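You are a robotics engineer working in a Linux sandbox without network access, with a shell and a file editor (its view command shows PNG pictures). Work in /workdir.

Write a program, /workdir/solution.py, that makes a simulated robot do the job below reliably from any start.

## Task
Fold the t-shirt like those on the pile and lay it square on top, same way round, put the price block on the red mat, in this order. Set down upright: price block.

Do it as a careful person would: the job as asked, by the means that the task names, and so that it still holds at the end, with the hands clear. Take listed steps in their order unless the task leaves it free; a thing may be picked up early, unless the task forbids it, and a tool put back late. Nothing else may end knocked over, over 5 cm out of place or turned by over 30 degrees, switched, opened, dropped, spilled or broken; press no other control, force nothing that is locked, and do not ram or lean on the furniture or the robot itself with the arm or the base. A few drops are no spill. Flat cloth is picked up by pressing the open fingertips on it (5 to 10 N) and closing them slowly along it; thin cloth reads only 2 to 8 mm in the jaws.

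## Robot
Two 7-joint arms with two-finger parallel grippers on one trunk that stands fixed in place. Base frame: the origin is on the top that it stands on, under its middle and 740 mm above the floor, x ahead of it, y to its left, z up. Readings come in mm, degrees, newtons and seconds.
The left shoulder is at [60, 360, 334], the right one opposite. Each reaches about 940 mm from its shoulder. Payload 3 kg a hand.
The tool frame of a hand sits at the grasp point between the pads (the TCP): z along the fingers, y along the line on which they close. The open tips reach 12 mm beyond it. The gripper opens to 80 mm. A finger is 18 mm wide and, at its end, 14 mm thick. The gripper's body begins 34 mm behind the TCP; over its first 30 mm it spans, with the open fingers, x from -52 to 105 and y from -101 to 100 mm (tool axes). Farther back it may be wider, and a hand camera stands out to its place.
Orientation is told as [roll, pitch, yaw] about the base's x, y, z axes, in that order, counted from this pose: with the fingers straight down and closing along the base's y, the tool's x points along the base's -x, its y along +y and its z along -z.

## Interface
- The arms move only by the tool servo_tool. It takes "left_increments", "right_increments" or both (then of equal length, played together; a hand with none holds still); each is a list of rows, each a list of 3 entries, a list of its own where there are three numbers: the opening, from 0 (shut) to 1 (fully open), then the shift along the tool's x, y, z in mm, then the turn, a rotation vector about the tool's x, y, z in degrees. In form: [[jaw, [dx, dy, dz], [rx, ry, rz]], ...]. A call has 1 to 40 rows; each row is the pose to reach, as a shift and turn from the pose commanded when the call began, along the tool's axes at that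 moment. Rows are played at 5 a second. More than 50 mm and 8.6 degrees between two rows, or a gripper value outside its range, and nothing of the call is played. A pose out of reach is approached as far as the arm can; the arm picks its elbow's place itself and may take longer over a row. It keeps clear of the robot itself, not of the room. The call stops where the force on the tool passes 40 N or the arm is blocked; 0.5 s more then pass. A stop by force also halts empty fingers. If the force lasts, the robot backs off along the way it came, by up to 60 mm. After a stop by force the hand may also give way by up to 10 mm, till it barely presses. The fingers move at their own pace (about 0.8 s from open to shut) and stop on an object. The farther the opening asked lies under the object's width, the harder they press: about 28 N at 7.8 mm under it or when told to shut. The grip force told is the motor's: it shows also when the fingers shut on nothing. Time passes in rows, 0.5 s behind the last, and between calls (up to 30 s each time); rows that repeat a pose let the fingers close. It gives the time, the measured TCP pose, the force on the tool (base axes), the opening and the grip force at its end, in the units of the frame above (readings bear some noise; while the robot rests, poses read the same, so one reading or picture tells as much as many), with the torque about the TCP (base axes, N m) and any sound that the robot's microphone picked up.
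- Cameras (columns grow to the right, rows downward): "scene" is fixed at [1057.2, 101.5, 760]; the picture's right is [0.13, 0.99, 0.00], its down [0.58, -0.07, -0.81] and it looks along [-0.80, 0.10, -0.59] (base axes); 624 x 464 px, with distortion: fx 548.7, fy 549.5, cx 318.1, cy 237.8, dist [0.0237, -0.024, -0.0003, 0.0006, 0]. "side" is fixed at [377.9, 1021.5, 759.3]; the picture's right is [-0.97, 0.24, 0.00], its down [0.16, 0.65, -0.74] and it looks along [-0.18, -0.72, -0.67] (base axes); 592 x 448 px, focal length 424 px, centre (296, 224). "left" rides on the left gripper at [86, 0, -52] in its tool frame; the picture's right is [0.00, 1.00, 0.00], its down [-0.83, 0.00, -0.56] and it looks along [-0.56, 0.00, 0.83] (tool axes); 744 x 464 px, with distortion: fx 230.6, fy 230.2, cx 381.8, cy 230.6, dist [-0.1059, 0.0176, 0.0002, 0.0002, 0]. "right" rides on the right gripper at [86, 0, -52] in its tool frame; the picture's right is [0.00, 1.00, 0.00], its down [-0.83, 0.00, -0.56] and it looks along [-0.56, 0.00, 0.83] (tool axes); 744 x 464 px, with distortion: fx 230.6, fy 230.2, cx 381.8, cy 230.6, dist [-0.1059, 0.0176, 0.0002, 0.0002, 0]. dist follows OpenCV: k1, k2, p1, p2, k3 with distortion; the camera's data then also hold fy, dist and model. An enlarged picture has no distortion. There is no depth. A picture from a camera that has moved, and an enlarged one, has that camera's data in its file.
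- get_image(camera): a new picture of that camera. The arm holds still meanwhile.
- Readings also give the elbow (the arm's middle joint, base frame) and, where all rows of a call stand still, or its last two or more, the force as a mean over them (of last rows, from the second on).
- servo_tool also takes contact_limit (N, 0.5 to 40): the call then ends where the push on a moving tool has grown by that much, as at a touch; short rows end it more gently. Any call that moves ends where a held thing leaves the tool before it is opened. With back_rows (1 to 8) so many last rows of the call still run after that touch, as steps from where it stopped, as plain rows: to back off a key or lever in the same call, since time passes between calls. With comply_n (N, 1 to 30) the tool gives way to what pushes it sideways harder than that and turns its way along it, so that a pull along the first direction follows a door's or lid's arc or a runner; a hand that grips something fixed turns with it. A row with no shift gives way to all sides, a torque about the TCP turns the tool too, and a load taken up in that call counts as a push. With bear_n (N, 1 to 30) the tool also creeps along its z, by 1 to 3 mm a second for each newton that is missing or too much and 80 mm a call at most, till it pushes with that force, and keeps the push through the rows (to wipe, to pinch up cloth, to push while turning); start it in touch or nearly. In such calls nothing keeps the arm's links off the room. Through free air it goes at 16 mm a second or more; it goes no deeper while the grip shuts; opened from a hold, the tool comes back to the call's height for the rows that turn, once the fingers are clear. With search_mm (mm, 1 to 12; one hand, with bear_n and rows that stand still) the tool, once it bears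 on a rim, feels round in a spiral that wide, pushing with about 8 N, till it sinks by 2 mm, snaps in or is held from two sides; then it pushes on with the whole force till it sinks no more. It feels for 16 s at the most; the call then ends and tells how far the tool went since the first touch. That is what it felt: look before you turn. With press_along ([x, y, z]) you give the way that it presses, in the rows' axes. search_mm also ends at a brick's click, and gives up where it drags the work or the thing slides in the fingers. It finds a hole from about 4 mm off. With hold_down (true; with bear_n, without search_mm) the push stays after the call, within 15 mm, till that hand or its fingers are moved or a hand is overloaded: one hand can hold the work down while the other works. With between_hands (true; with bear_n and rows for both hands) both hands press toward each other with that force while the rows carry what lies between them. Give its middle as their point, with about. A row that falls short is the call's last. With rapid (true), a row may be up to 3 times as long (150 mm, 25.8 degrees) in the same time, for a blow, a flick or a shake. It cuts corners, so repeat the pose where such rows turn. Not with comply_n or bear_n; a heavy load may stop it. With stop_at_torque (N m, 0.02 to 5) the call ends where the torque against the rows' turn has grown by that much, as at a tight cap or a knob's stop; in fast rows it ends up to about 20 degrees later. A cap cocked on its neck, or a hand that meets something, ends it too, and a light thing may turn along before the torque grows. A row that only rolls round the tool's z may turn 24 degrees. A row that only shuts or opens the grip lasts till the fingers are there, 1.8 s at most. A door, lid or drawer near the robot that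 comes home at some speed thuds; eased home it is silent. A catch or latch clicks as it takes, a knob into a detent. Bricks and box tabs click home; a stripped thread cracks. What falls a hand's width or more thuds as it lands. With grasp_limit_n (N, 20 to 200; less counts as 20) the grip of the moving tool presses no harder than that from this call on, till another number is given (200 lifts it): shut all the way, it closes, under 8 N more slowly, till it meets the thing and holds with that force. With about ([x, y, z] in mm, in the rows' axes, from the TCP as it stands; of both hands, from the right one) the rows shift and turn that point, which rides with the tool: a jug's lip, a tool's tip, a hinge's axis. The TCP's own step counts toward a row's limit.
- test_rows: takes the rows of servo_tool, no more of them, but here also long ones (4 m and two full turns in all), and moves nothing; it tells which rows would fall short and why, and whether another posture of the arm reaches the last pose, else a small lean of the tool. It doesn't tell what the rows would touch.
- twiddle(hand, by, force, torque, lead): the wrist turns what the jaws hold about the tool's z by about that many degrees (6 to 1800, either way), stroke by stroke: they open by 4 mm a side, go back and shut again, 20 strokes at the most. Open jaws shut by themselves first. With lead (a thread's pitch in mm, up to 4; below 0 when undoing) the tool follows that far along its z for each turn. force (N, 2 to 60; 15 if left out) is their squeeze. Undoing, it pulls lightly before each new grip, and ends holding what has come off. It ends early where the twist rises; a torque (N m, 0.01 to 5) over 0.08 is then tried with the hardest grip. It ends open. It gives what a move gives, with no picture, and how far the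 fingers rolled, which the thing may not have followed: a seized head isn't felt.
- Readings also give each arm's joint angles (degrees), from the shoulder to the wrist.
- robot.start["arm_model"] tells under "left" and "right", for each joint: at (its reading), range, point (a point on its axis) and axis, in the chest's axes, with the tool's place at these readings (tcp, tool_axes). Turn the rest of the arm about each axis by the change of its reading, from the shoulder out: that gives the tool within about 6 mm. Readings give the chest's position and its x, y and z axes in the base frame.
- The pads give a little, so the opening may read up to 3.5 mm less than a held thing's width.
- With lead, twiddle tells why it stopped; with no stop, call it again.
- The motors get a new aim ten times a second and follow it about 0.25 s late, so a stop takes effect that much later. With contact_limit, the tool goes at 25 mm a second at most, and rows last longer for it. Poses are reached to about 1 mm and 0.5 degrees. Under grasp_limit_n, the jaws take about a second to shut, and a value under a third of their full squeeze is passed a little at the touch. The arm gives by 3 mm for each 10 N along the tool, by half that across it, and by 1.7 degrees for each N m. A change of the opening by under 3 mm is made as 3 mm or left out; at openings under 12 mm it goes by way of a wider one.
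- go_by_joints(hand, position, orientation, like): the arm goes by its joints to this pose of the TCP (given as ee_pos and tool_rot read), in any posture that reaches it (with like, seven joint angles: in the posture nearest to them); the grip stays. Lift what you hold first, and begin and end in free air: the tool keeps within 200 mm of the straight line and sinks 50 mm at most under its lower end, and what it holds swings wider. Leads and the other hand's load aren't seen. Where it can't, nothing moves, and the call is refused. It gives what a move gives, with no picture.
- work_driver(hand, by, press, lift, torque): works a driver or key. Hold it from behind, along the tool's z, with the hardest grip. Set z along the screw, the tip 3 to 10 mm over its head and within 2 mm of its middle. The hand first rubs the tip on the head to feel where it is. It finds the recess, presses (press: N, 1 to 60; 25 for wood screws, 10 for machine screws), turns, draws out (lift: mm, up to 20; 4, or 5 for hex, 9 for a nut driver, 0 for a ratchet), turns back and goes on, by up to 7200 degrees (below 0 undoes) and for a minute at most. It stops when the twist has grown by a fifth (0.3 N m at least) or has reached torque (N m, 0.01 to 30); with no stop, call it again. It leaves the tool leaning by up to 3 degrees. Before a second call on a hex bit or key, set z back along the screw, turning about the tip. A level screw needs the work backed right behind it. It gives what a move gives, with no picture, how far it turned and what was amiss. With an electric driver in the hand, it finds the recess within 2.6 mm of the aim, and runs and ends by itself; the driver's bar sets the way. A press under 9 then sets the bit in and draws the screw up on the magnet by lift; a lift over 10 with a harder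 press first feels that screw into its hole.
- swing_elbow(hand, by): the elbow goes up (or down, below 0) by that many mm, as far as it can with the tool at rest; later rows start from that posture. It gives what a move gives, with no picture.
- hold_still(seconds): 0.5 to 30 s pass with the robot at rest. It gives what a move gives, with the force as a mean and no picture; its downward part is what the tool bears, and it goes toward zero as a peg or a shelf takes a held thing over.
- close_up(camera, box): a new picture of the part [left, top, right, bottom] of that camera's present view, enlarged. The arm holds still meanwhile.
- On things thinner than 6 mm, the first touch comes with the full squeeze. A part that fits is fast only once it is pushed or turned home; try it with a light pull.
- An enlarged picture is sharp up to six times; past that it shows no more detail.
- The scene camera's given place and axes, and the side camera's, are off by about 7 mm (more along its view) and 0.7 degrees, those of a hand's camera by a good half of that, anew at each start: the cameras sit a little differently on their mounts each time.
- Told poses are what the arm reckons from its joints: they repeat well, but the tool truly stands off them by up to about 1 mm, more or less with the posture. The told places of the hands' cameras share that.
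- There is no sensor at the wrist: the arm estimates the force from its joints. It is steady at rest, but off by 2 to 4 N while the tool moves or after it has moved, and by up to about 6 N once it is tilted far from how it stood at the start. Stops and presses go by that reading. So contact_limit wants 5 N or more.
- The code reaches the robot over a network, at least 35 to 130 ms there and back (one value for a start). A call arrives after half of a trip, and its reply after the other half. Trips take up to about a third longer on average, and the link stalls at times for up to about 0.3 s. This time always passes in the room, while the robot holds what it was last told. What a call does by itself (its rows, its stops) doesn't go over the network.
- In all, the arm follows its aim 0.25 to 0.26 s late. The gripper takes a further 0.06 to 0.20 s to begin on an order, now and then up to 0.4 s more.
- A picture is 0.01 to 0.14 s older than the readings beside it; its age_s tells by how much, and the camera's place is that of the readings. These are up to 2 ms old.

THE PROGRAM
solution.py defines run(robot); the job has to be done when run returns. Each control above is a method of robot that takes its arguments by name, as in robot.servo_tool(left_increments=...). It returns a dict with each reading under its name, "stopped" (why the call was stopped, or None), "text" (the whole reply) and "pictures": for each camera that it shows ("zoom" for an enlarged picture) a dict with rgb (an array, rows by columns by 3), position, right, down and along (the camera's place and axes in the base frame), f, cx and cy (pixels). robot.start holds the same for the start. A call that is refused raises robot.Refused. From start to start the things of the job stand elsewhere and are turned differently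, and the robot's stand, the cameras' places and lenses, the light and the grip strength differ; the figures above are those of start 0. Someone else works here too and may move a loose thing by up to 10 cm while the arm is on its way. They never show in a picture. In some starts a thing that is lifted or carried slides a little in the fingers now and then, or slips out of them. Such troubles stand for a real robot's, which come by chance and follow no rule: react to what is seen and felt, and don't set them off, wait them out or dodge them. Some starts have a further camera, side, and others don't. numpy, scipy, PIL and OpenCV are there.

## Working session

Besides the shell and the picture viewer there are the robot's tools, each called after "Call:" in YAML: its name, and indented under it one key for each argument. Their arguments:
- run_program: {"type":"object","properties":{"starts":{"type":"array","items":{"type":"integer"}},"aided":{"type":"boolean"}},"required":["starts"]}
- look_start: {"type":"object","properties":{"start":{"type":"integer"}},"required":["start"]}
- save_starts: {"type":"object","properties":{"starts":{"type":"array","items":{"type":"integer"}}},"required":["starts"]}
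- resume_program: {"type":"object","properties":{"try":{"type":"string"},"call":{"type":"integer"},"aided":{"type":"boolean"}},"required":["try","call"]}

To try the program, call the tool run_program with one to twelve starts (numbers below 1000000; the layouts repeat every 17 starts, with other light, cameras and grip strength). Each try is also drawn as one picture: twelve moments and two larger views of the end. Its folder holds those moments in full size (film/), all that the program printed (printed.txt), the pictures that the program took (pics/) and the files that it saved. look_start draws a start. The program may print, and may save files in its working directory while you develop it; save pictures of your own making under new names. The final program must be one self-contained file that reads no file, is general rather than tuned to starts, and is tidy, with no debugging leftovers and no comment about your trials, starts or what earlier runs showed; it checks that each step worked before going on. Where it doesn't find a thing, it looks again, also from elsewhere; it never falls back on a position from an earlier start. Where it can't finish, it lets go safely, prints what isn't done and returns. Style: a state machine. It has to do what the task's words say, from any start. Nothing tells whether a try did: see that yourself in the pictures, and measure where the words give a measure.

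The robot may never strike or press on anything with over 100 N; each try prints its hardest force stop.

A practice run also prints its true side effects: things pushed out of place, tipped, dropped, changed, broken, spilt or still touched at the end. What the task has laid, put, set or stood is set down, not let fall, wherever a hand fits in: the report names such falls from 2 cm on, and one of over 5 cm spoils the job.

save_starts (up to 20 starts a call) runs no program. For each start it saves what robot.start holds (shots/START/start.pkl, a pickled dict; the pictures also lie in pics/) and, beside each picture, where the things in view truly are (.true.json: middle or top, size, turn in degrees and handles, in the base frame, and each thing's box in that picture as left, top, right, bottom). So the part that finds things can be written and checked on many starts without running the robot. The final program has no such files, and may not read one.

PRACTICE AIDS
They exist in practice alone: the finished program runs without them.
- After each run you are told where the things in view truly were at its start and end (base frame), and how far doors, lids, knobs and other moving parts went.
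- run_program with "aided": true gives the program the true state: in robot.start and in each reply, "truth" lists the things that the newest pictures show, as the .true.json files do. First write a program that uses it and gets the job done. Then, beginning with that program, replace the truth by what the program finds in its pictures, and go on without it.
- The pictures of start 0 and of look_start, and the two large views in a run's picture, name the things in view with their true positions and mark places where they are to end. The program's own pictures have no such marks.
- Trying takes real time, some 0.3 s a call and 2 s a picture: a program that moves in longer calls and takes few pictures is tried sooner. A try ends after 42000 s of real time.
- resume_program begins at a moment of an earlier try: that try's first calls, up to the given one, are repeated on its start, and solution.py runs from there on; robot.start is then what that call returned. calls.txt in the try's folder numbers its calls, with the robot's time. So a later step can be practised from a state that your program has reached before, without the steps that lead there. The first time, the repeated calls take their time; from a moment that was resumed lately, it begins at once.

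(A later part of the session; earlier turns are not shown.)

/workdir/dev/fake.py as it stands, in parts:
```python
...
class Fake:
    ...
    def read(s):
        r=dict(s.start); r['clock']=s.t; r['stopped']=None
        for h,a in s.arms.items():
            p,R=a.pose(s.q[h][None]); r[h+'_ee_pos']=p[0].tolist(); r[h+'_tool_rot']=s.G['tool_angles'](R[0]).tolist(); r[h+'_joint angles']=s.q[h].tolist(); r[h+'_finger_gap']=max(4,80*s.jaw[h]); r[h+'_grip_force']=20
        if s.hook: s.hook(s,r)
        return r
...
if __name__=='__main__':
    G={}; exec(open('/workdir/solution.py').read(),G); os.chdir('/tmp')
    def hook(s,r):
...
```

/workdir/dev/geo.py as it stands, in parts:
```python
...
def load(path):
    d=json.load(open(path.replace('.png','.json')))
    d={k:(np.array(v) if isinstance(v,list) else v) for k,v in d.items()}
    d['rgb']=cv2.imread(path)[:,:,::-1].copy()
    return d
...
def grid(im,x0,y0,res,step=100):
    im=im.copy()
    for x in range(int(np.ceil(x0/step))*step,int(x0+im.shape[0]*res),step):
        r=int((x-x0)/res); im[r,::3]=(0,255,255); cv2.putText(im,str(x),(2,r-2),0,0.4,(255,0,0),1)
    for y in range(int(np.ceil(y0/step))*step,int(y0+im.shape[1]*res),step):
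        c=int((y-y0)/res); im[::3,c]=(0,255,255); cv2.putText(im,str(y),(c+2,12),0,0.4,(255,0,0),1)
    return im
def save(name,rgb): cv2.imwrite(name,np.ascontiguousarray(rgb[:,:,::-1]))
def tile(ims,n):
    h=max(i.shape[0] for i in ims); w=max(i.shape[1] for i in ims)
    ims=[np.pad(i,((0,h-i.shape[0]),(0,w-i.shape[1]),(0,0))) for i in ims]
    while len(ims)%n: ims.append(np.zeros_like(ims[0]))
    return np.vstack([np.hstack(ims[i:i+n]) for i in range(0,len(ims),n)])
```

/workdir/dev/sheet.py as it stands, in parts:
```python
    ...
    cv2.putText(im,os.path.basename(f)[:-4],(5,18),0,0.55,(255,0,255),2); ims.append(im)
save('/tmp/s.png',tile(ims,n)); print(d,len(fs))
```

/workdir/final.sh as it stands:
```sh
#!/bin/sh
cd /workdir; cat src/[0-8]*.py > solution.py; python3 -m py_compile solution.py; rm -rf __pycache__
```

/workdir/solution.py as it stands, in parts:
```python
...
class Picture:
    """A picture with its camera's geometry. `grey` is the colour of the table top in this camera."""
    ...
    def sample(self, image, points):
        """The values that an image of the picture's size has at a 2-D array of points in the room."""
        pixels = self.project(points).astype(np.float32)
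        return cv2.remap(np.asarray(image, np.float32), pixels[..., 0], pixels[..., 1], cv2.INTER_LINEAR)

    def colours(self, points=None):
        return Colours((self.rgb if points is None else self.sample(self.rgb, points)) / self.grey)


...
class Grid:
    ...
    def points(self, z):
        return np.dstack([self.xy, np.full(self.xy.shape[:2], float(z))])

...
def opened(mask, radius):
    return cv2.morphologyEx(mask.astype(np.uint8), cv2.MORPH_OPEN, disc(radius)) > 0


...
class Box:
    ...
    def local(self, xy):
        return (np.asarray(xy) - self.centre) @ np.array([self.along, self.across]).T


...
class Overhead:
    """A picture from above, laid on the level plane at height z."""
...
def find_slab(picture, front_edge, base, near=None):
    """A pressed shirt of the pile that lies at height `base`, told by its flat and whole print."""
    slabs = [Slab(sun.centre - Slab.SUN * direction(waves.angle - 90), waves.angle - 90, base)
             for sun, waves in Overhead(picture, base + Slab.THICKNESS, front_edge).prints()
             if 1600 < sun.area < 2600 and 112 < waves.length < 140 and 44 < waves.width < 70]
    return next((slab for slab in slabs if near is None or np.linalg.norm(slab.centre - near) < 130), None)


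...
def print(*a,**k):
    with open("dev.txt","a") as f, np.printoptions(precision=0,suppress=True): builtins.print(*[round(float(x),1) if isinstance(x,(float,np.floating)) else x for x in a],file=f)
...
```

Call:
run_program:
  starts: [171,170,164,169,172,163,139,141,147,149,151,155]
  aided: true

```text
start 171: the program ran to its end; ended at 62 s after 41 calls; force stops 0; side effects: none; picture: runs/059_start171/film.png
truly, at the start (base frame, mm): yellow t-shirt middle [241.0, 34.0, 26.0], its own corners (two of the hem, then the upper outer ends) [[223.0, 40.0, 1.0], [257.0, -17.0, 1.0], [280.0, -53.0, 5.0], [174.0, 107.0, 1.0]], the middle of its top edge [242.0, -81.0, 1.0], 24% lying open; price block middle [311.0, 762.0, 18.0], turned -114.0 degrees; red mat top [347.0, 565.0, 3.0], turned 90.0 degrees; folded yellow t-shirt middle [192.0, 558.0, 52.0], turned 96.0 degrees; folded yellow t-shirt middle [185.0, 559.0, 31.0], turned 97.0 degrees; folded yellow t-shirt middle [180.0, 554.0, 10.0], turned 94.0 degrees
truly, at the end (base frame, mm): yellow t-shirt middle [241.0, 34.0, 26.0], its own corners (two of the hem, then the upper outer ends) [[223.0, 40.0, 1.0], [257.0, -17.0, 1.0], [280.0, -53.0, 5.0], [174.0, 107.0, 1.0]], the middle of its top edge [242.0, -81.0, 1.0], 24% lying open; price block middle [311.0, 762.0, 18.0], turned -114.0 degrees; red mat top [347.0, 565.0, 3.0], turned 90.0 degrees; folded yellow t-shirt middle [237.0, 543.0, 52.0], turned 99.0 degrees; folded yellow t-shirt middle [185.0, 559.0, 31.0], turned 97.0 degrees; folded yellow t-shirt middle [180.0, 554.0, 10.0], turned 94.0 degrees

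start 170: the program ran to its end; ended at 57 s after 42 calls; force stops 0; side effects: none; picture: runs/059_start170/film.png
truly, at the start (base frame, mm): yellow t-shirt middle [233.0, -87.0, 26.0], its own corners (two of the hem, then the upper outer ends) [[215.0, -82.0, 1.0], [254.0, -136.0, 1.0], [279.0, -170.0, 5.0], [161.0, -20.0, 1.0]], the middle of its top edge [244.0, -201.0, 1.0], 24% lying open; price block middle [302.0, 683.0, 18.0], turned -17.0 degrees; red mat top [347.0, 515.0, 3.0], turned 90.0 degrees; folded yellow t-shirt middle [92.0, 570.0, 52.0], turned 102.0 degrees; folded yellow t-shirt middle [86.0, 571.0, 31.0], turned 104.0 degrees; folded yellow t-shirt middle [81.0, 563.0, 10.0], turned 101.0 degrees
truly, at the end (base frame, mm): yellow t-shirt middle [233.0, -87.0, 26.0], its own corners (two of the hem, then the upper outer ends) [[215.0, -82.0, 1.0], [254.0, -136.0, 1.0], [279.0, -170.0, 5.0], [161.0, -20.0, 1.0]], the middle of its top edge [244.0, -201.0, 1.0], 24% lying open; price block middle [302.0, 683.0, 18.0], turned -17.0 degrees; red mat top [347.0, 515.0, 3.0], turned 90.0 degrees; folded yellow t-shirt middle [136.0, 559.0, 52.0], turned 104.0 degrees; folded yellow t-shirt middle [86.0, 571.0, 31.0], turned 104.0 degrees; folded yellow t-shirt middle [81.0, 563.0, 10.0], turned 101.0 degrees

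start 164: the program ran to its end; ended at 62 s after 43 calls; force stops 0; side effects: none; picture: runs/059_start164/film.png
truly, at the start (base frame, mm): yellow t-shirt middle [184.0, -61.0, 26.0], its own corners (two of the hem, then the upper outer ends) [[165.0, -59.0, 1.0], [212.0, -107.0, 1.0], [242.0, -136.0, 5.0], [102.0, -6.0, 1.0]], the middle of its top edge [213.0, -173.0, 1.0], 24% lying open; price block middle [329.0, 719.0, 18.0], turned -167.0 degrees; red mat top [347.0, 565.0, 3.0], turned 90.0 degrees; folded yellow t-shirt middle [168.0, 563.0, 52.0], turned 90.0 degrees; folded yellow t-shirt middle [162.0, 569.0, 31.0], turned 92.0 degrees; folded yellow t-shirt middle [159.0, 564.0, 10.0], turned 89.0 degrees
truly, at the end (base frame, mm): yellow t-shirt middle [184.0, -61.0, 26.0], its own corners (two of the hem, then the upper outer ends) [[165.0, -59.0, 1.0], [212.0, -107.0, 1.0], [242.0, -136.0, 5.0], [102.0, -6.0, 1.0]], the middle of its top edge [213.0, -173.0, 1.0], 24% lying open; price block middle [329.0, 719.0, 18.0], turned -167.0 degrees; red mat top [347.0, 565.0, 3.0], turned 90.0 degrees; folded yellow t-shirt middle [209.0, 542.0, 52.0], turned 93.0 degrees; folded yellow t-shirt middle [162.0, 568.0, 31.0], turned 92.0 degrees; folded yellow t-shirt middle [159.0, 564.0, 10.0], turned 89.0 degrees

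start 169: the program ran to its end; ended at 59 s after 43 calls; force stops 0; side effects: none; picture: runs/059_start169/film.png
truly, at the start (base frame, mm): yellow t-shirt middle [290.0, -196.0, 26.0], its own corners (two of the hem, then the upper outer ends) [[274.0, -185.0, 1.0], [293.0, -249.0, 1.0], [306.0, -289.0, 5.0], [244.0, -108.0, 1.0]], the middle of its top edge [262.0, -307.0, 1.0], 24% lying open; price block middle [334.0, 724.0, 18.0], turned 92.0 degrees; red mat top [397.0, 465.0, 3.0], turned 90.0 degrees; folded yellow t-shirt middle [178.0, 540.0, 52.0], turned 78.0 degrees; folded yellow t-shirt middle [177.0, 554.0, 31.0], turned 79.0 degrees; folded yellow t-shirt middle [170.0, 547.0, 10.0], turned 77.0 degrees
truly, at the end (base frame, mm): yellow t-shirt middle [290.0, -196.0, 26.0], its own corners (two of the hem, then the upper outer ends) [[274.0, -185.0, 1.0], [293.0, -249.0, 1.0], [306.0, -289.0, 5.0], [244.0, -108.0, 1.0]], the middle of its top edge [262.0, -307.0, 1.0], 24% lying open; price block middle [334.0, 724.0, 18.0], turned 92.0 degrees; red mat top [397.0, 465.0, 3.0], turned 90.0 degrees; folded yellow t-shirt middle [212.0, 511.0, 52.0], turned 79.0 degrees; folded yellow t-shirt middle [177.0, 554.0, 31.0], turned 79.0 degrees; folded yellow t-shirt middle [171.0, 547.0, 10.0], turned 77.0 degrees

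start 172: the program ran to its end; ended at 57 s after 43 calls; force stops 0; side effects: none; picture: runs/059_start172/film.png
truly, at the start (base frame, mm): yellow t-shirt middle [146.0, 8.0, 26.0], its own corners (two of the hem, then the upper outer ends) [[132.0, 21.0, 1.0], [140.0, -46.0, 1.0], [146.0, -87.0, 5.0], [115.0, 102.0, 1.0]], the middle of its top edge [100.0, -98.0, 1.0], 24% lying open; price block middle [277.0, 688.0, 18.0], turned -33.0 degrees; red mat top [347.0, 565.0, 3.0], turned 90.0 degrees
truly, at the end (base frame, mm): yellow t-shirt middle [146.0, 8.0, 26.0], its own corners (two of the hem, then the upper outer ends) [[132.0, 21.0, 1.0], [140.0, -46.0, 1.0], [146.0, -87.0, 5.0], [115.0, 102.0, 1.0]], the middle of its top edge [100.0, -98.0, 1.0], 24% lying open; price block middle [277.0, 688.0, 18.0], turned -33.0 degrees; red mat top [347.0, 565.0, 3.0], turned 90.0 degrees; folded yellow t-shirt middle [109.0, 599.0, 52.0], turned 91.0 degrees; folded yellow t-shirt middle [58.0, 603.0, 31.0], turned 92.0 degrees; folded yellow t-shirt middle [55.0, 599.0, 10.0], turned 89.0 degrees

start 163: the program ran to its end; ended at 57 s after 43 calls; force stops 0; side effects: none; picture: runs/059_start163/film.png
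truly, at the start (base frame, mm): yellow t-shirt middle [217.0, -90.0, 26.0], its own corners (two of the hem, then the upper outer ends) [[201.0, -82.0, 1.0], [228.0, -143.0, 1.0], [247.0, -181.0, 5.0], [159.0, -10.0, 1.0]], the middle of its top edge [206.0, -205.0, 1.0], 24% lying open; price block middle [381.0, 722.0, 18.0], turned 26.0 degrees; red mat top [397.0, 565.0, 3.0], turned 90.0 degrees
truly, at the end (base frame, mm): yellow t-shirt middle [217.0, -90.0, 26.0], its own corners (two of the hem, then the upper outer ends) [[201.0, -82.0, 1.0], [228.0, -143.0, 1.0], [247.0, -181.0, 5.0], [159.0, -10.0, 1.0]], the middle of its top edge [206.0, -205.0, 1.0], 24% lying open; price block middle [381.0, 722.0, 18.0], turned 26.0 degrees; red mat top [397.0, 565.0, 3.0], turned 90.0 degrees; folded yellow t-shirt middle [152.0, 602.0, 52.0], turned 104.0 degrees; folded yellow t-shirt middle [98.0, 612.0, 31.0], turned 104.0 degrees; folded yellow t-shirt middle [94.0, 603.0, 10.0], turned 102.0 degrees

start 139: the program ran to its end; ended at 57 s after 42 calls; force stops 0; side effects: none; picture: runs/059_start139/film.png
truly, at the start (base frame, mm): yellow t-shirt middle [176.0, -32.0, 26.0], its own corners (two of the hem, then the upper outer ends) [[159.0, -24.0, 1.0], [189.0, -83.0, 1.0], [208.0, -121.0, 5.0], [114.0, 46.0, 1.0]], the middle of its top edge [169.0, -146.0, 1.0], 24% lying open; price block middle [372.0, 685.0, 18.0], turned 116.0 degrees; red mat top [347.0, 565.0, 3.0], turned 90.0 degrees; folded yellow t-shirt middle [167.0, 654.0, 52.0], turned 109.0 degrees; folded yellow t-shirt middle [161.0, 660.0, 31.0], turned 110.0 degrees; folded yellow t-shirt middle [158.0, 651.0, 10.0], turned 108.0 degrees
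truly, at the end (base frame, mm): yellow t-shirt middle [176.0, -32.0, 26.0], its own corners (two of the hem, then the upper outer ends) [[159.0, -24.0, 1.0], [189.0, -83.0, 1.0], [208.0, -121.0, 5.0], [114.0, 46.0, 1.0]], the middle of its top edge [169.0, -146.0, 1.0], 24% lying open; price block middle [372.0, 685.0, 18.0], turned 116.0 degrees; red mat top [347.0, 565.0, 3.0], turned 90.0 degrees; folded yellow t-shirt middle [211.0, 660.0, 52.0], turned 109.0 degrees; folded yellow t-shirt middle [161.0, 660.0, 31.0], turned 110.0 degrees; folded yellow t-shirt middle [158.0, 651.0, 10.0], turned 108.0 degrees

start 141: the program ran to its end; ended at 57 s after 43 calls; force stops 0; side effects: none; picture: runs/059_start141/film.png
truly, at the start (base frame, mm): yellow t-shirt middle [248.0, -52.0, 26.0], its own corners (two of the hem, then the upper outer ends) [[229.0, -50.0, 1.0], [277.0, -96.0, 1.0], [308.0, -125.0, 5.0], [164.0, 1.0, 1.0]], the middle of its top edge [280.0, -162.0, 1.0], 24% lying open; price block middle [399.0, 756.0, 18.0], turned -127.0 degrees; red mat top [397.0, 565.0, 3.0], turned 90.0 degrees; folded yellow t-shirt middle [177.0, 574.0, 52.0], turned 108.0 degrees; folded yellow t-shirt middle [171.0, 579.0, 31.0], turned 109.0 degrees; folded yellow t-shirt middle [167.0, 570.0, 10.0], turned 106.0 degrees
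truly, at the end (base frame, mm): yellow t-shirt middle [248.0, -52.0, 26.0], its own corners (two of the hem, then the upper outer ends) [[229.0, -50.0, 1.0], [277.0, -96.0, 1.0], [308.0, -125.0, 5.0], [164.0, 1.0, 1.0]], the middle of its top edge [280.0, -162.0, 1.0], 24% lying open; price block middle [399.0, 756.0, 18.0], turned -127.0 degrees; red mat top [397.0, 565.0, 3.0], turned 90.0 degrees; folded yellow t-shirt middle [223.0, 569.0, 52.0], turned 111.0 degrees; folded yellow t-shirt middle [171.0, 579.0, 31.0], turned 109.0 degrees; folded yellow t-shirt middle [167.0, 570.0, 10.0], turned 106.0 degrees

start 147: the program ran to its end; ended at 62 s after 43 calls; force stops 0; side effects: none; picture: runs/059_start147/film.png
truly, at the start (base frame, mm): yellow t-shirt middle [184.0, -61.0, 26.0], its own corners (two of the hem, then the upper outer ends) [[165.0, -59.0, 1.0], [212.0, -107.0, 1.0], [242.0, -136.0, 5.0], [102.0, -6.0, 1.0]], the middle of its top edge [213.0, -173.0, 1.0], 24% lying open; price block middle [329.0, 719.0, 18.0], turned -167.0 degrees; red mat top [347.0, 565.0, 3.0], turned 90.0 degrees; folded yellow t-shirt middle [168.0, 563.0, 52.0], turned 90.0 degrees; folded yellow t-shirt middle [162.0, 569.0, 31.0], turned 92.0 degrees; folded yellow t-shirt middle [159.0, 564.0, 10.0], turned 89.0 degrees
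truly, at the end (base frame, mm): yellow t-shirt middle [184.0, -61.0, 26.0], its own corners (two of the hem, then the upper outer ends) [[165.0, -59.0, 1.0], [212.0, -107.0, 1.0], [242.0, -136.0, 5.0], [102.0, -6.0, 1.0]], the middle of its top edge [213.0, -173.0, 1.0], 24% lying open; price block middle [329.0, 719.0, 18.0], turned -167.0 degrees; red mat top [347.0, 565.0, 3.0], turned 90.0 degrees; folded yellow t-shirt middle [211.0, 545.0, 52.0], turned 93.0 degrees; folded yellow t-shirt middle [162.0, 568.0, 31.0], turned 92.0 degrees; folded yellow t-shirt middle [159.0, 564.0, 10.0], turned 89.0 degrees

start 149: the program ran to its end; ended at 54 s after 41 calls; force stops 0; side effects: none; picture: runs/059_start149/film.png
truly, at the start (base frame, mm): yellow t-shirt middle [184.0, -95.0, 26.0], its own corners (two of the hem, then the upper outer ends) [[168.0, -86.0, 1.0], [192.0, -148.0, 1.0], [208.0, -187.0, 5.0], [131.0, -12.0, 1.0]], the middle of its top edge [167.0, -209.0, 1.0], 24% lying open; price block middle [425.0, 641.0, 18.0], turned 118.0 degrees; red mat top [397.0, 515.0, 3.0], turned 90.0 degrees; folded yellow t-shirt middle [214.0, 557.0, 52.0], turned 62.0 degrees; folded yellow t-shirt middle [216.0, 560.0, 31.0], turned 63.0 degrees; folded yellow t-shirt middle [208.0, 558.0, 10.0], turned 61.0 degrees
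truly, at the end (base frame, mm): yellow t-shirt middle [184.0, -95.0, 26.0], its own corners (two of the hem, then the upper outer ends) [[168.0, -86.0, 1.0], [192.0, -148.0, 1.0], [208.0, -187.0, 5.0], [131.0, -12.0, 1.0]], the middle of its top edge [167.0, -209.0, 1.0], 24% lying open; price block middle [425.0, 641.0, 18.0], turned 118.0 degrees; red mat top [397.0, 515.0, 3.0], turned 90.0 degrees; folded yellow t-shirt middle [247.0, 528.0, 52.0], turned 61.0 degrees; folded yellow t-shirt middle [217.0, 560.0, 31.0], turned 63.0 degrees; folded yellow t-shirt middle [209.0, 557.0, 10.0], turned 61.0 degrees

start 151: the program ran to its end; ended at 55 s after 41 calls; force stops 0; side effects: none; picture: runs/059_start151/film.png
truly, at the start (base frame, mm): yellow t-shirt middle [237.0, -55.0, 26.0], its own corners (two of the hem, then the upper outer ends) [[223.0, -42.0, 1.0], [231.0, -109.0, 1.0], [237.0, -150.0, 5.0], [206.0, 38.0, 1.0]], the middle of its top edge [191.0, -161.0, 1.0], 24% lying open; price block middle [384.0, 644.0, 18.0], turned -89.0 degrees; red mat top [347.0, 565.0, 3.0], turned 90.0 degrees; folded yellow t-shirt middle [146.0, 572.0, 52.0], turned 61.0 degrees; folded yellow t-shirt middle [148.0, 576.0, 31.0], turned 62.0 degrees; folded yellow t-shirt middle [140.0, 573.0, 10.0], turned 60.0 degrees
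truly, at the end (base frame, mm): yellow t-shirt middle [237.0, -55.0, 26.0], its own corners (two of the hem, then the upper outer ends) [[223.0, -42.0, 1.0], [231.0, -109.0, 1.0], [237.0, -150.0, 5.0], [206.0, 38.0, 1.0]], the middle of its top edge [191.0, -161.0, 1.0], 24% lying open; price block middle [384.0, 644.0, 18.0], turned -89.0 degrees; red mat top [347.0, 565.0, 3.0], turned 90.0 degrees; folded yellow t-shirt middle [185.0, 550.0, 52.0], turned 61.0 degrees; folded yellow t-shirt middle [148.0, 576.0, 31.0], turned 62.0 degrees; folded yellow t-shirt middle [141.0, 573.0, 10.0], turned 60.0 degrees

start 155: the program ran to its end; ended at 59 s after 43 calls; force stops 0; side effects: none; picture: runs/059_start155/film.png
truly, at the start (base frame, mm): yellow t-shirt middle [146.0, 8.0, 26.0], its own corners (two of the hem, then the upper outer ends) [[132.0, 21.0, 1.0], [140.0, -46.0, 1.0], [146.0, -87.0, 5.0], [115.0, 102.0, 1.0]], the middle of its top edge [100.0, -98.0, 1.0], 24% lying open; price block middle [277.0, 688.0, 18.0], turned -33.0 degrees; red mat top [347.0, 565.0, 3.0], turned 90.0 degrees; folded yellow t-shirt middle [64.0, 597.0, 52.0], turned 91.0 degrees; folded yellow t-shirt middle [58.0, 603.0, 31.0], turned 92.0 degrees; folded yellow t-shirt middle [55.0, 599.0, 10.0], turned 89.0 degrees
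truly, at the end (base frame, mm): yellow t-shirt middle [146.0, 8.0, 26.0], its own corners (two of the hem, then the upper outer ends) [[132.0, 21.0, 1.0], [140.0, -46.0, 1.0], [146.0, -87.0, 5.0], [115.0, 102.0, 1.0]], the middle of its top edge [100.0, -98.0, 1.0], 24% lying open; price block middle [277.0, 688.0, 18.0], turned -33.0 degrees; red mat top [347.0, 565.0, 3.0], turned 90.0 degrees; folded yellow t-shirt middle [109.0, 600.0, 52.0], turned 91.0 degrees; folded yellow t-shirt middle [58.0, 603.0, 31.0], turned 92.0 degrees; folded yellow t-shirt middle [55.0, 599.0, 10.0], turned 89.0 degrees
```

```bash
cd /workdir; ./final.sh; cat > dev/slabtest.py <<'E'
"""slabtest.py: find_slab against the truth on the pictures of run 059"""
import glob,pickle,sys
from geo import *
G={}; exec(open('/workdir/solution.py').read(),G); g=type('g',(),G)
ims=[]; E=[]
for d in sorted(glob.glob('/workdir/runs/059_*')):
    row=[]
    for pic,grey,mis,edge,tr in pickle.load(open(d+'/data.pkl','rb')):
        p=g.Picture(pic,grey); p.position-=mis@p.frame[:2]; t=max(tr,key=lambda t:t['centre'][2])
        s=g.find_slab(p,edge,42)
        if s is None: row.append('  None      '); e=99
        else:
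            e=s.angle-t['yaw']+90; l=-s.local(t['centre'][:2]); row.append('%3.0f %3.0f %5.1f'%(*l,e)); E.append([*l,e])
        if abs(e)>2.5:
            v=g.Overhead(p,63,edge); c=np.array(t['centre'][:2]); i,j=((c-v.grid.origin)/2).astype(int)
            im=p.sample(p.rgb,v.grid.points(63)).astype(np.uint8); m=g.opened(v.colours.blue,1); im[m]=(0,255,255)
            im=np.pad(im,((80,80),(80,80),(0,0)))[i+20:i+180,j:j+160]; im=cv2.resize(im,None,fx=2,fy=2,interpolation=0); cv2.putText(im,d[-3:]+' %.0f'%e,(4,16),0,0.6,(255,0,255),2); ims.append(im)
    print(d[-3:],'|'.join(row))
E=np.array(E); print(E.mean(0).round(2),E.std(0).round(2),np.abs(E).max(0).round(1))
if ims: save('/tmp/s.png',tile(ims[:15],5))
E
cd dev; python3 slabtest.py
```

```text
139   1  -3   0.8|  1  -3   1.0|  2  -2   0.5|  0  -3   0.9| -1  -2   0.8| -1  -2   0.8|  0  -2   0.9| -2  -3   1.0
141  -0  -3   0.5|  0  -2   0.2|  1  -3   0.1|  0  -3   0.2|  0  -3   1.0|  1  -3   0.5|  0  -3   0.9|  0  -3   0.8
147   1  -3   2.3|  1  -3   2.3|  3  -2   0.4|  1  -3   2.0|  None      |  None      |  2  -2   1.7| -0  -4   2.9
149   1  -2   1.3|  3  -1   0.6|  0  -1   1.4|  1  -2   1.4| -1  -2   1.7| -1  -2   1.6| -0   1   0.5| -0  -2   0.6
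151   2  -1   0.4|  2  -2   1.6|  2  -2   1.7|  2  -2   0.8|  2  -2   0.6|  2  -2   0.6|  2  -1   0.7|  2  -2   0.5
155   1  -3   0.8|  1  -2   0.6|  1  -2   0.9|  1  -3   0.9| -0  -3   1.3| -0  -2   1.0| -0  -2   1.1| -0  -3   0.9
163   2  -1   0.2|  2  -1   0.2|  3  -0   0.1|  2  -1  -0.2|  1  -0  -0.4|  2  -0  -0.6|  2   1  -0.9|  1  -1  -0.5
164   1   0  -0.2|  2   0   0.0|  2   0  -0.1|  1  -2   1.7|  1  -0   0.5|  1   2  -2.8|  1   0   1.0| -0  -0  -0.9
169   3  -2   1.4|  3  -2   1.2|  4  -2   1.4|  2  -3   1.4|  2  -1   1.0|  2  -1   1.1|  3  -1   1.7|  1  -3   1.7
170  -0  -3   1.7|  0  -2   0.5|  0  -2   1.4| -0  -3   2.2|  1  -2   1.3|  1  -2   1.0|  1  -1   1.1|  1  -2   1.1
171   2  -1  -1.8|  2  -1  -1.8|  2  -1  -0.2|  1  -3   0.1| -1   8 -16.4| -1   8 -16.3|  1  -1  -0.4| -1  -3   0.7
172   3  -2   1.4|  3  -2   1.1|  3  -1   1.1|  3  -3   0.9|  3  -2   1.1|  3  -2   1.2|  3  -2   2.5|  2  -3   0.8
[ 1.21 -1.59  0.4 ] [1.22 1.73 2.63] [ 3.9  7.7 16.4]
```

View /tmp/s.png

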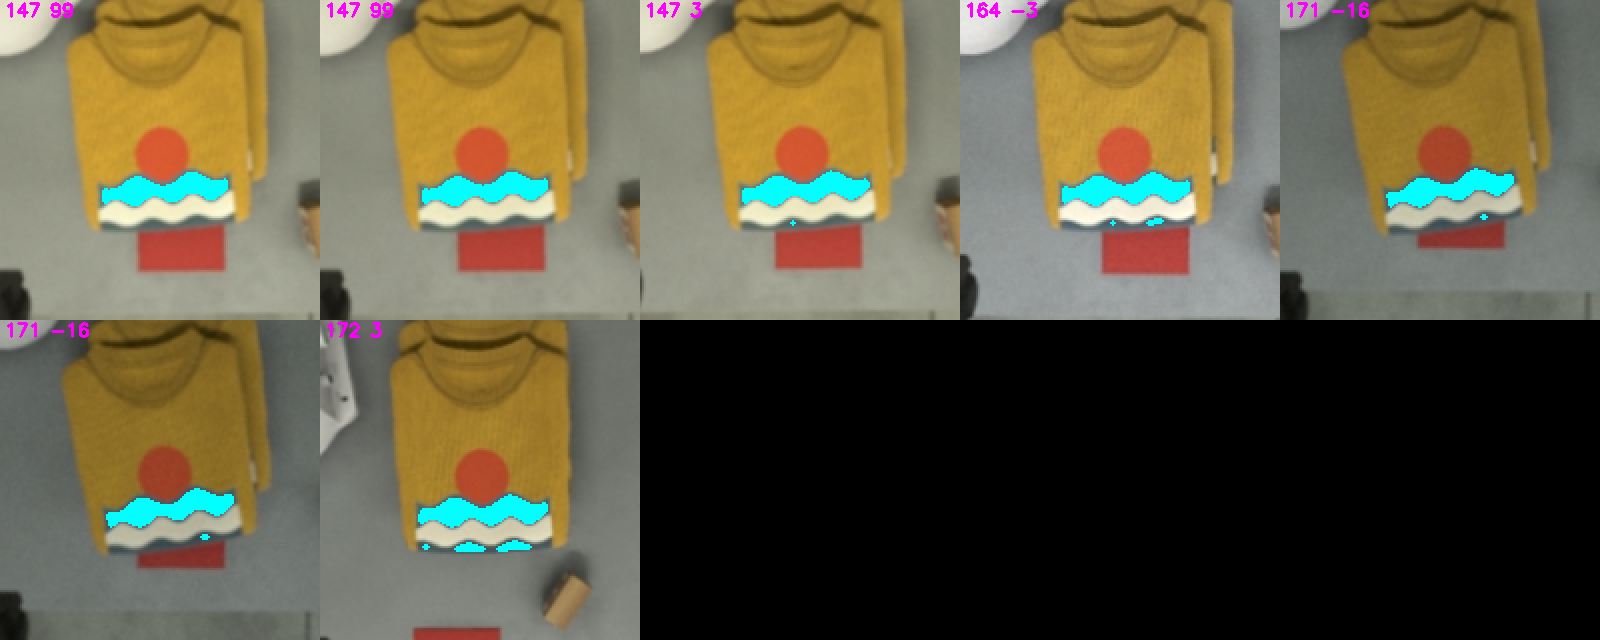

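```bash
cd /workdir; wc -l src/*; cat src/45_slab.py; cat dev/slabtest.py
```

```text
   99 src/00_head.py
  152 src/10_arm.py
  284 src/20_body.py
  114 src/30_picture.py
  271 src/40_find.py
   74 src/45_slab.py
  552 src/50_job.py
  356 src/60_pile.py
 1902 total
# ---------------------------------------------------------------------------- carrying a pressed shirt

class Slab:
    """A pressed shirt of the pile that lies at height `base`, and the poses of a hand that holds it by its fold.

    `along` runs from the collar to the fold. The lower finger reaches `depth` under the fold and tips the
    shirt up about its collar end; `slope` is that of the fingers.
    """

    LENGTH, THICKNESS = 216.0, 21.0
    SQUEEZED = 13.5  # what it reads in the jaws
    SUN = 32.0  # from the middle to the sun of its print

    def __init__(self, centre, angle, base):
        self.centre, self.angle, self.base = np.array(centre, float), wrap(angle), base
        self.along = direction(angle)
        self.across = leftward(self.along)

    point, local = Box.point, Box.local

    def is_in_the_middle(self):
        """Whether it lies where the t-shirt is spread out."""
        return abs(self.centre[1]) < 360

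    def shoved_to(self, goal):
        """The side toward which it is pushed (as a turn from `along`), and its poses on a curve to the goal."""
        side, path = 90 * round(heading(self.local(goal.centre)) / 90), [self]
        while len(path) < 50:
            now = path[-1]
            ahead, gap = direction(now.angle + side), goal.centre - now.centre
            left = gap @ ahead
            if left < 7:
                break
            bend = (6 * (gap @ leftward(ahead)) / left - 2 * np.radians(wrap(goal.angle - now.angle))) / left
            bend = np.clip(bend, -1 / 160, 1 / 160) * (left > 60)
            path.append(Slab(now.centre + 14 * ahead, now.angle + np.degrees(14 * bend), self.base))
        return side, path

    def way(self, side, tipped, slope, opening, depth, forward=0.0, lift=0.0, **more):
        """The waypoint at which the lower finger bears the fold, with the shirt tipped up by an angle."""
        axes = jaws_along_x(side, 90 - slope, 0, self.angle)
        x, z = self.LENGTH * direction(tipped)
        fold = at(self.point(x - self.LENGTH / 2 + forward), self.base + z + lift)
        upward = axes[:, 1] * np.sign(axes[2, 1])
        return Way(fold + (depth - FINGERTIP) * axes[:, 2] + opening / 2 * upward, axes, **more)

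    def hook(self, side, depth):
        """On the pile: steep, open fingers go under the fold and tip the shirt till shutting them does the rest."""
        slope, tipped, first = 45, 15, 24
        return [self.way(side, 0, slope, 80, first, 68, 90, jaw=1.0), self.way(side, 0, slope, 80, first, 58, -6),
                self.way(side, 0, slope, 80, first, 0, -6, step=12),
                self.way(side, tipped / 4, (slope + tipped) / 2, 80, (first + depth) / 2, step=8),
                self.way(side, tipped, tipped, self.THICKNESS, depth, step=8)]

    def scoop(self, side, depth):
        """At the table's edge: the upper fingertip follows the round of the fold, in under what lies on it."""
        def way(reach, z, slope, **more):
            axes = jaws_along_x(side, 90 - slope, 0, self.angle)
            upper_tip = at(self.point(self.LENGTH / 2 - reach), self.base + z)
            return tip_at(upper_tip - 15 * axes[:, 1] * np.sign(axes[2, 1]), axes, **more)
        return [way(-38, 100, 45, jaw=30 / 80), way(-34, 1, 45), way(-10, 1, 45, step=8), Way(),
                way(-7, 8.5, 45, step=4), way(2.5, 19, 45, step=4), way(7, 22, 28, step=4), way(13, 23, 13, step=4),
                way(depth, 23, 3, step=5), self.way(side, 4, 4, self.THICKNESS, depth, step=6)]

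    def release(self, side, depth):
        """The collar end is set down, then the fingers open, let the fold down and come away clear of it."""
        slope, tipped, opening, last, lift = (42, 16, 66, 20, -5) if self.base else (25, 10, 80, 18, -8)
        return [self.way(side, tipped, tipped, self.THICKNESS, depth, 0, 25, step=12),
                self.way(side, tipped, tipped, self.THICKNESS, depth, step=8),
                Way(jaw=0.5 * opening / 80), Way(jaw=0.8 * opening / 80), Way(jaw=opening / 80, rows=2),
                self.way(side, tipped / 4, (slope + tipped) / 2, opening, (depth + last) / 2, step=6),
                self.way(side, 0, slope, opening, last, 0, lift, step=5), Way(),
                self.way(side, 0, slope, opening, last, 60, lift, step=10),
                self.way(side, 0, slope, opening, last, 70, 110)]
"""slabtest.py: find_slab against the truth on the pictures of run 059"""
import glob,pickle,sys
from geo import *
G={}; exec(open('/workdir/solution.py').read(),G); g=type('g',(),G)
ims=[]; E=[]
for d in sorted(glob.glob('/workdir/runs/059_*')):
    row=[]
    for pic,grey,mis,edge,tr in pickle.load(open(d+'/data.pkl','rb')):
        p=g.Picture(pic,grey); p.position-=mis@p.frame[:2]; t=max(tr,key=lambda t:t['centre'][2])
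        s=g.find_slab(p,edge,42)
        if s is None: row.append('  None      '); e=99
        else:
            e=s.angle-t['yaw']+90; l=-s.local(t['centre'][:2]); row.append('%3.0f %3.0f %5.1f'%(*l,e)); E.append([*l,e])
        if abs(e)>2.5:
            v=g.Overhead(p,63,edge); c=np.array(t['centre'][:2]); i,j=((c-v.grid.origin)/2).astype(int)
            im=p.sample(p.rgb,v.grid.points(63)).astype(np.uint8); m=g.opened(v.colours.blue,1); im[m]=(0,255,255)
            im=np.pad(im,((80,80),(80,80),(0,0)))[i+20:i+180,j:j+160]; im=cv2.resize(im,None,fx=2,fy=2,interpolation=0); cv2.putText(im,d[-3:]+' %.0f'%e,(4,16),0,0.6,(255,0,255),2); ims.append(im)
    print(d[-3:],'|'.join(row))
E=np.array(E); print(E.mean(0).round(2),E.std(0).round(2),np.abs(E).max(0).round(1))
if ims: save('/tmp/s.png',tile(ims[:15],5))
```

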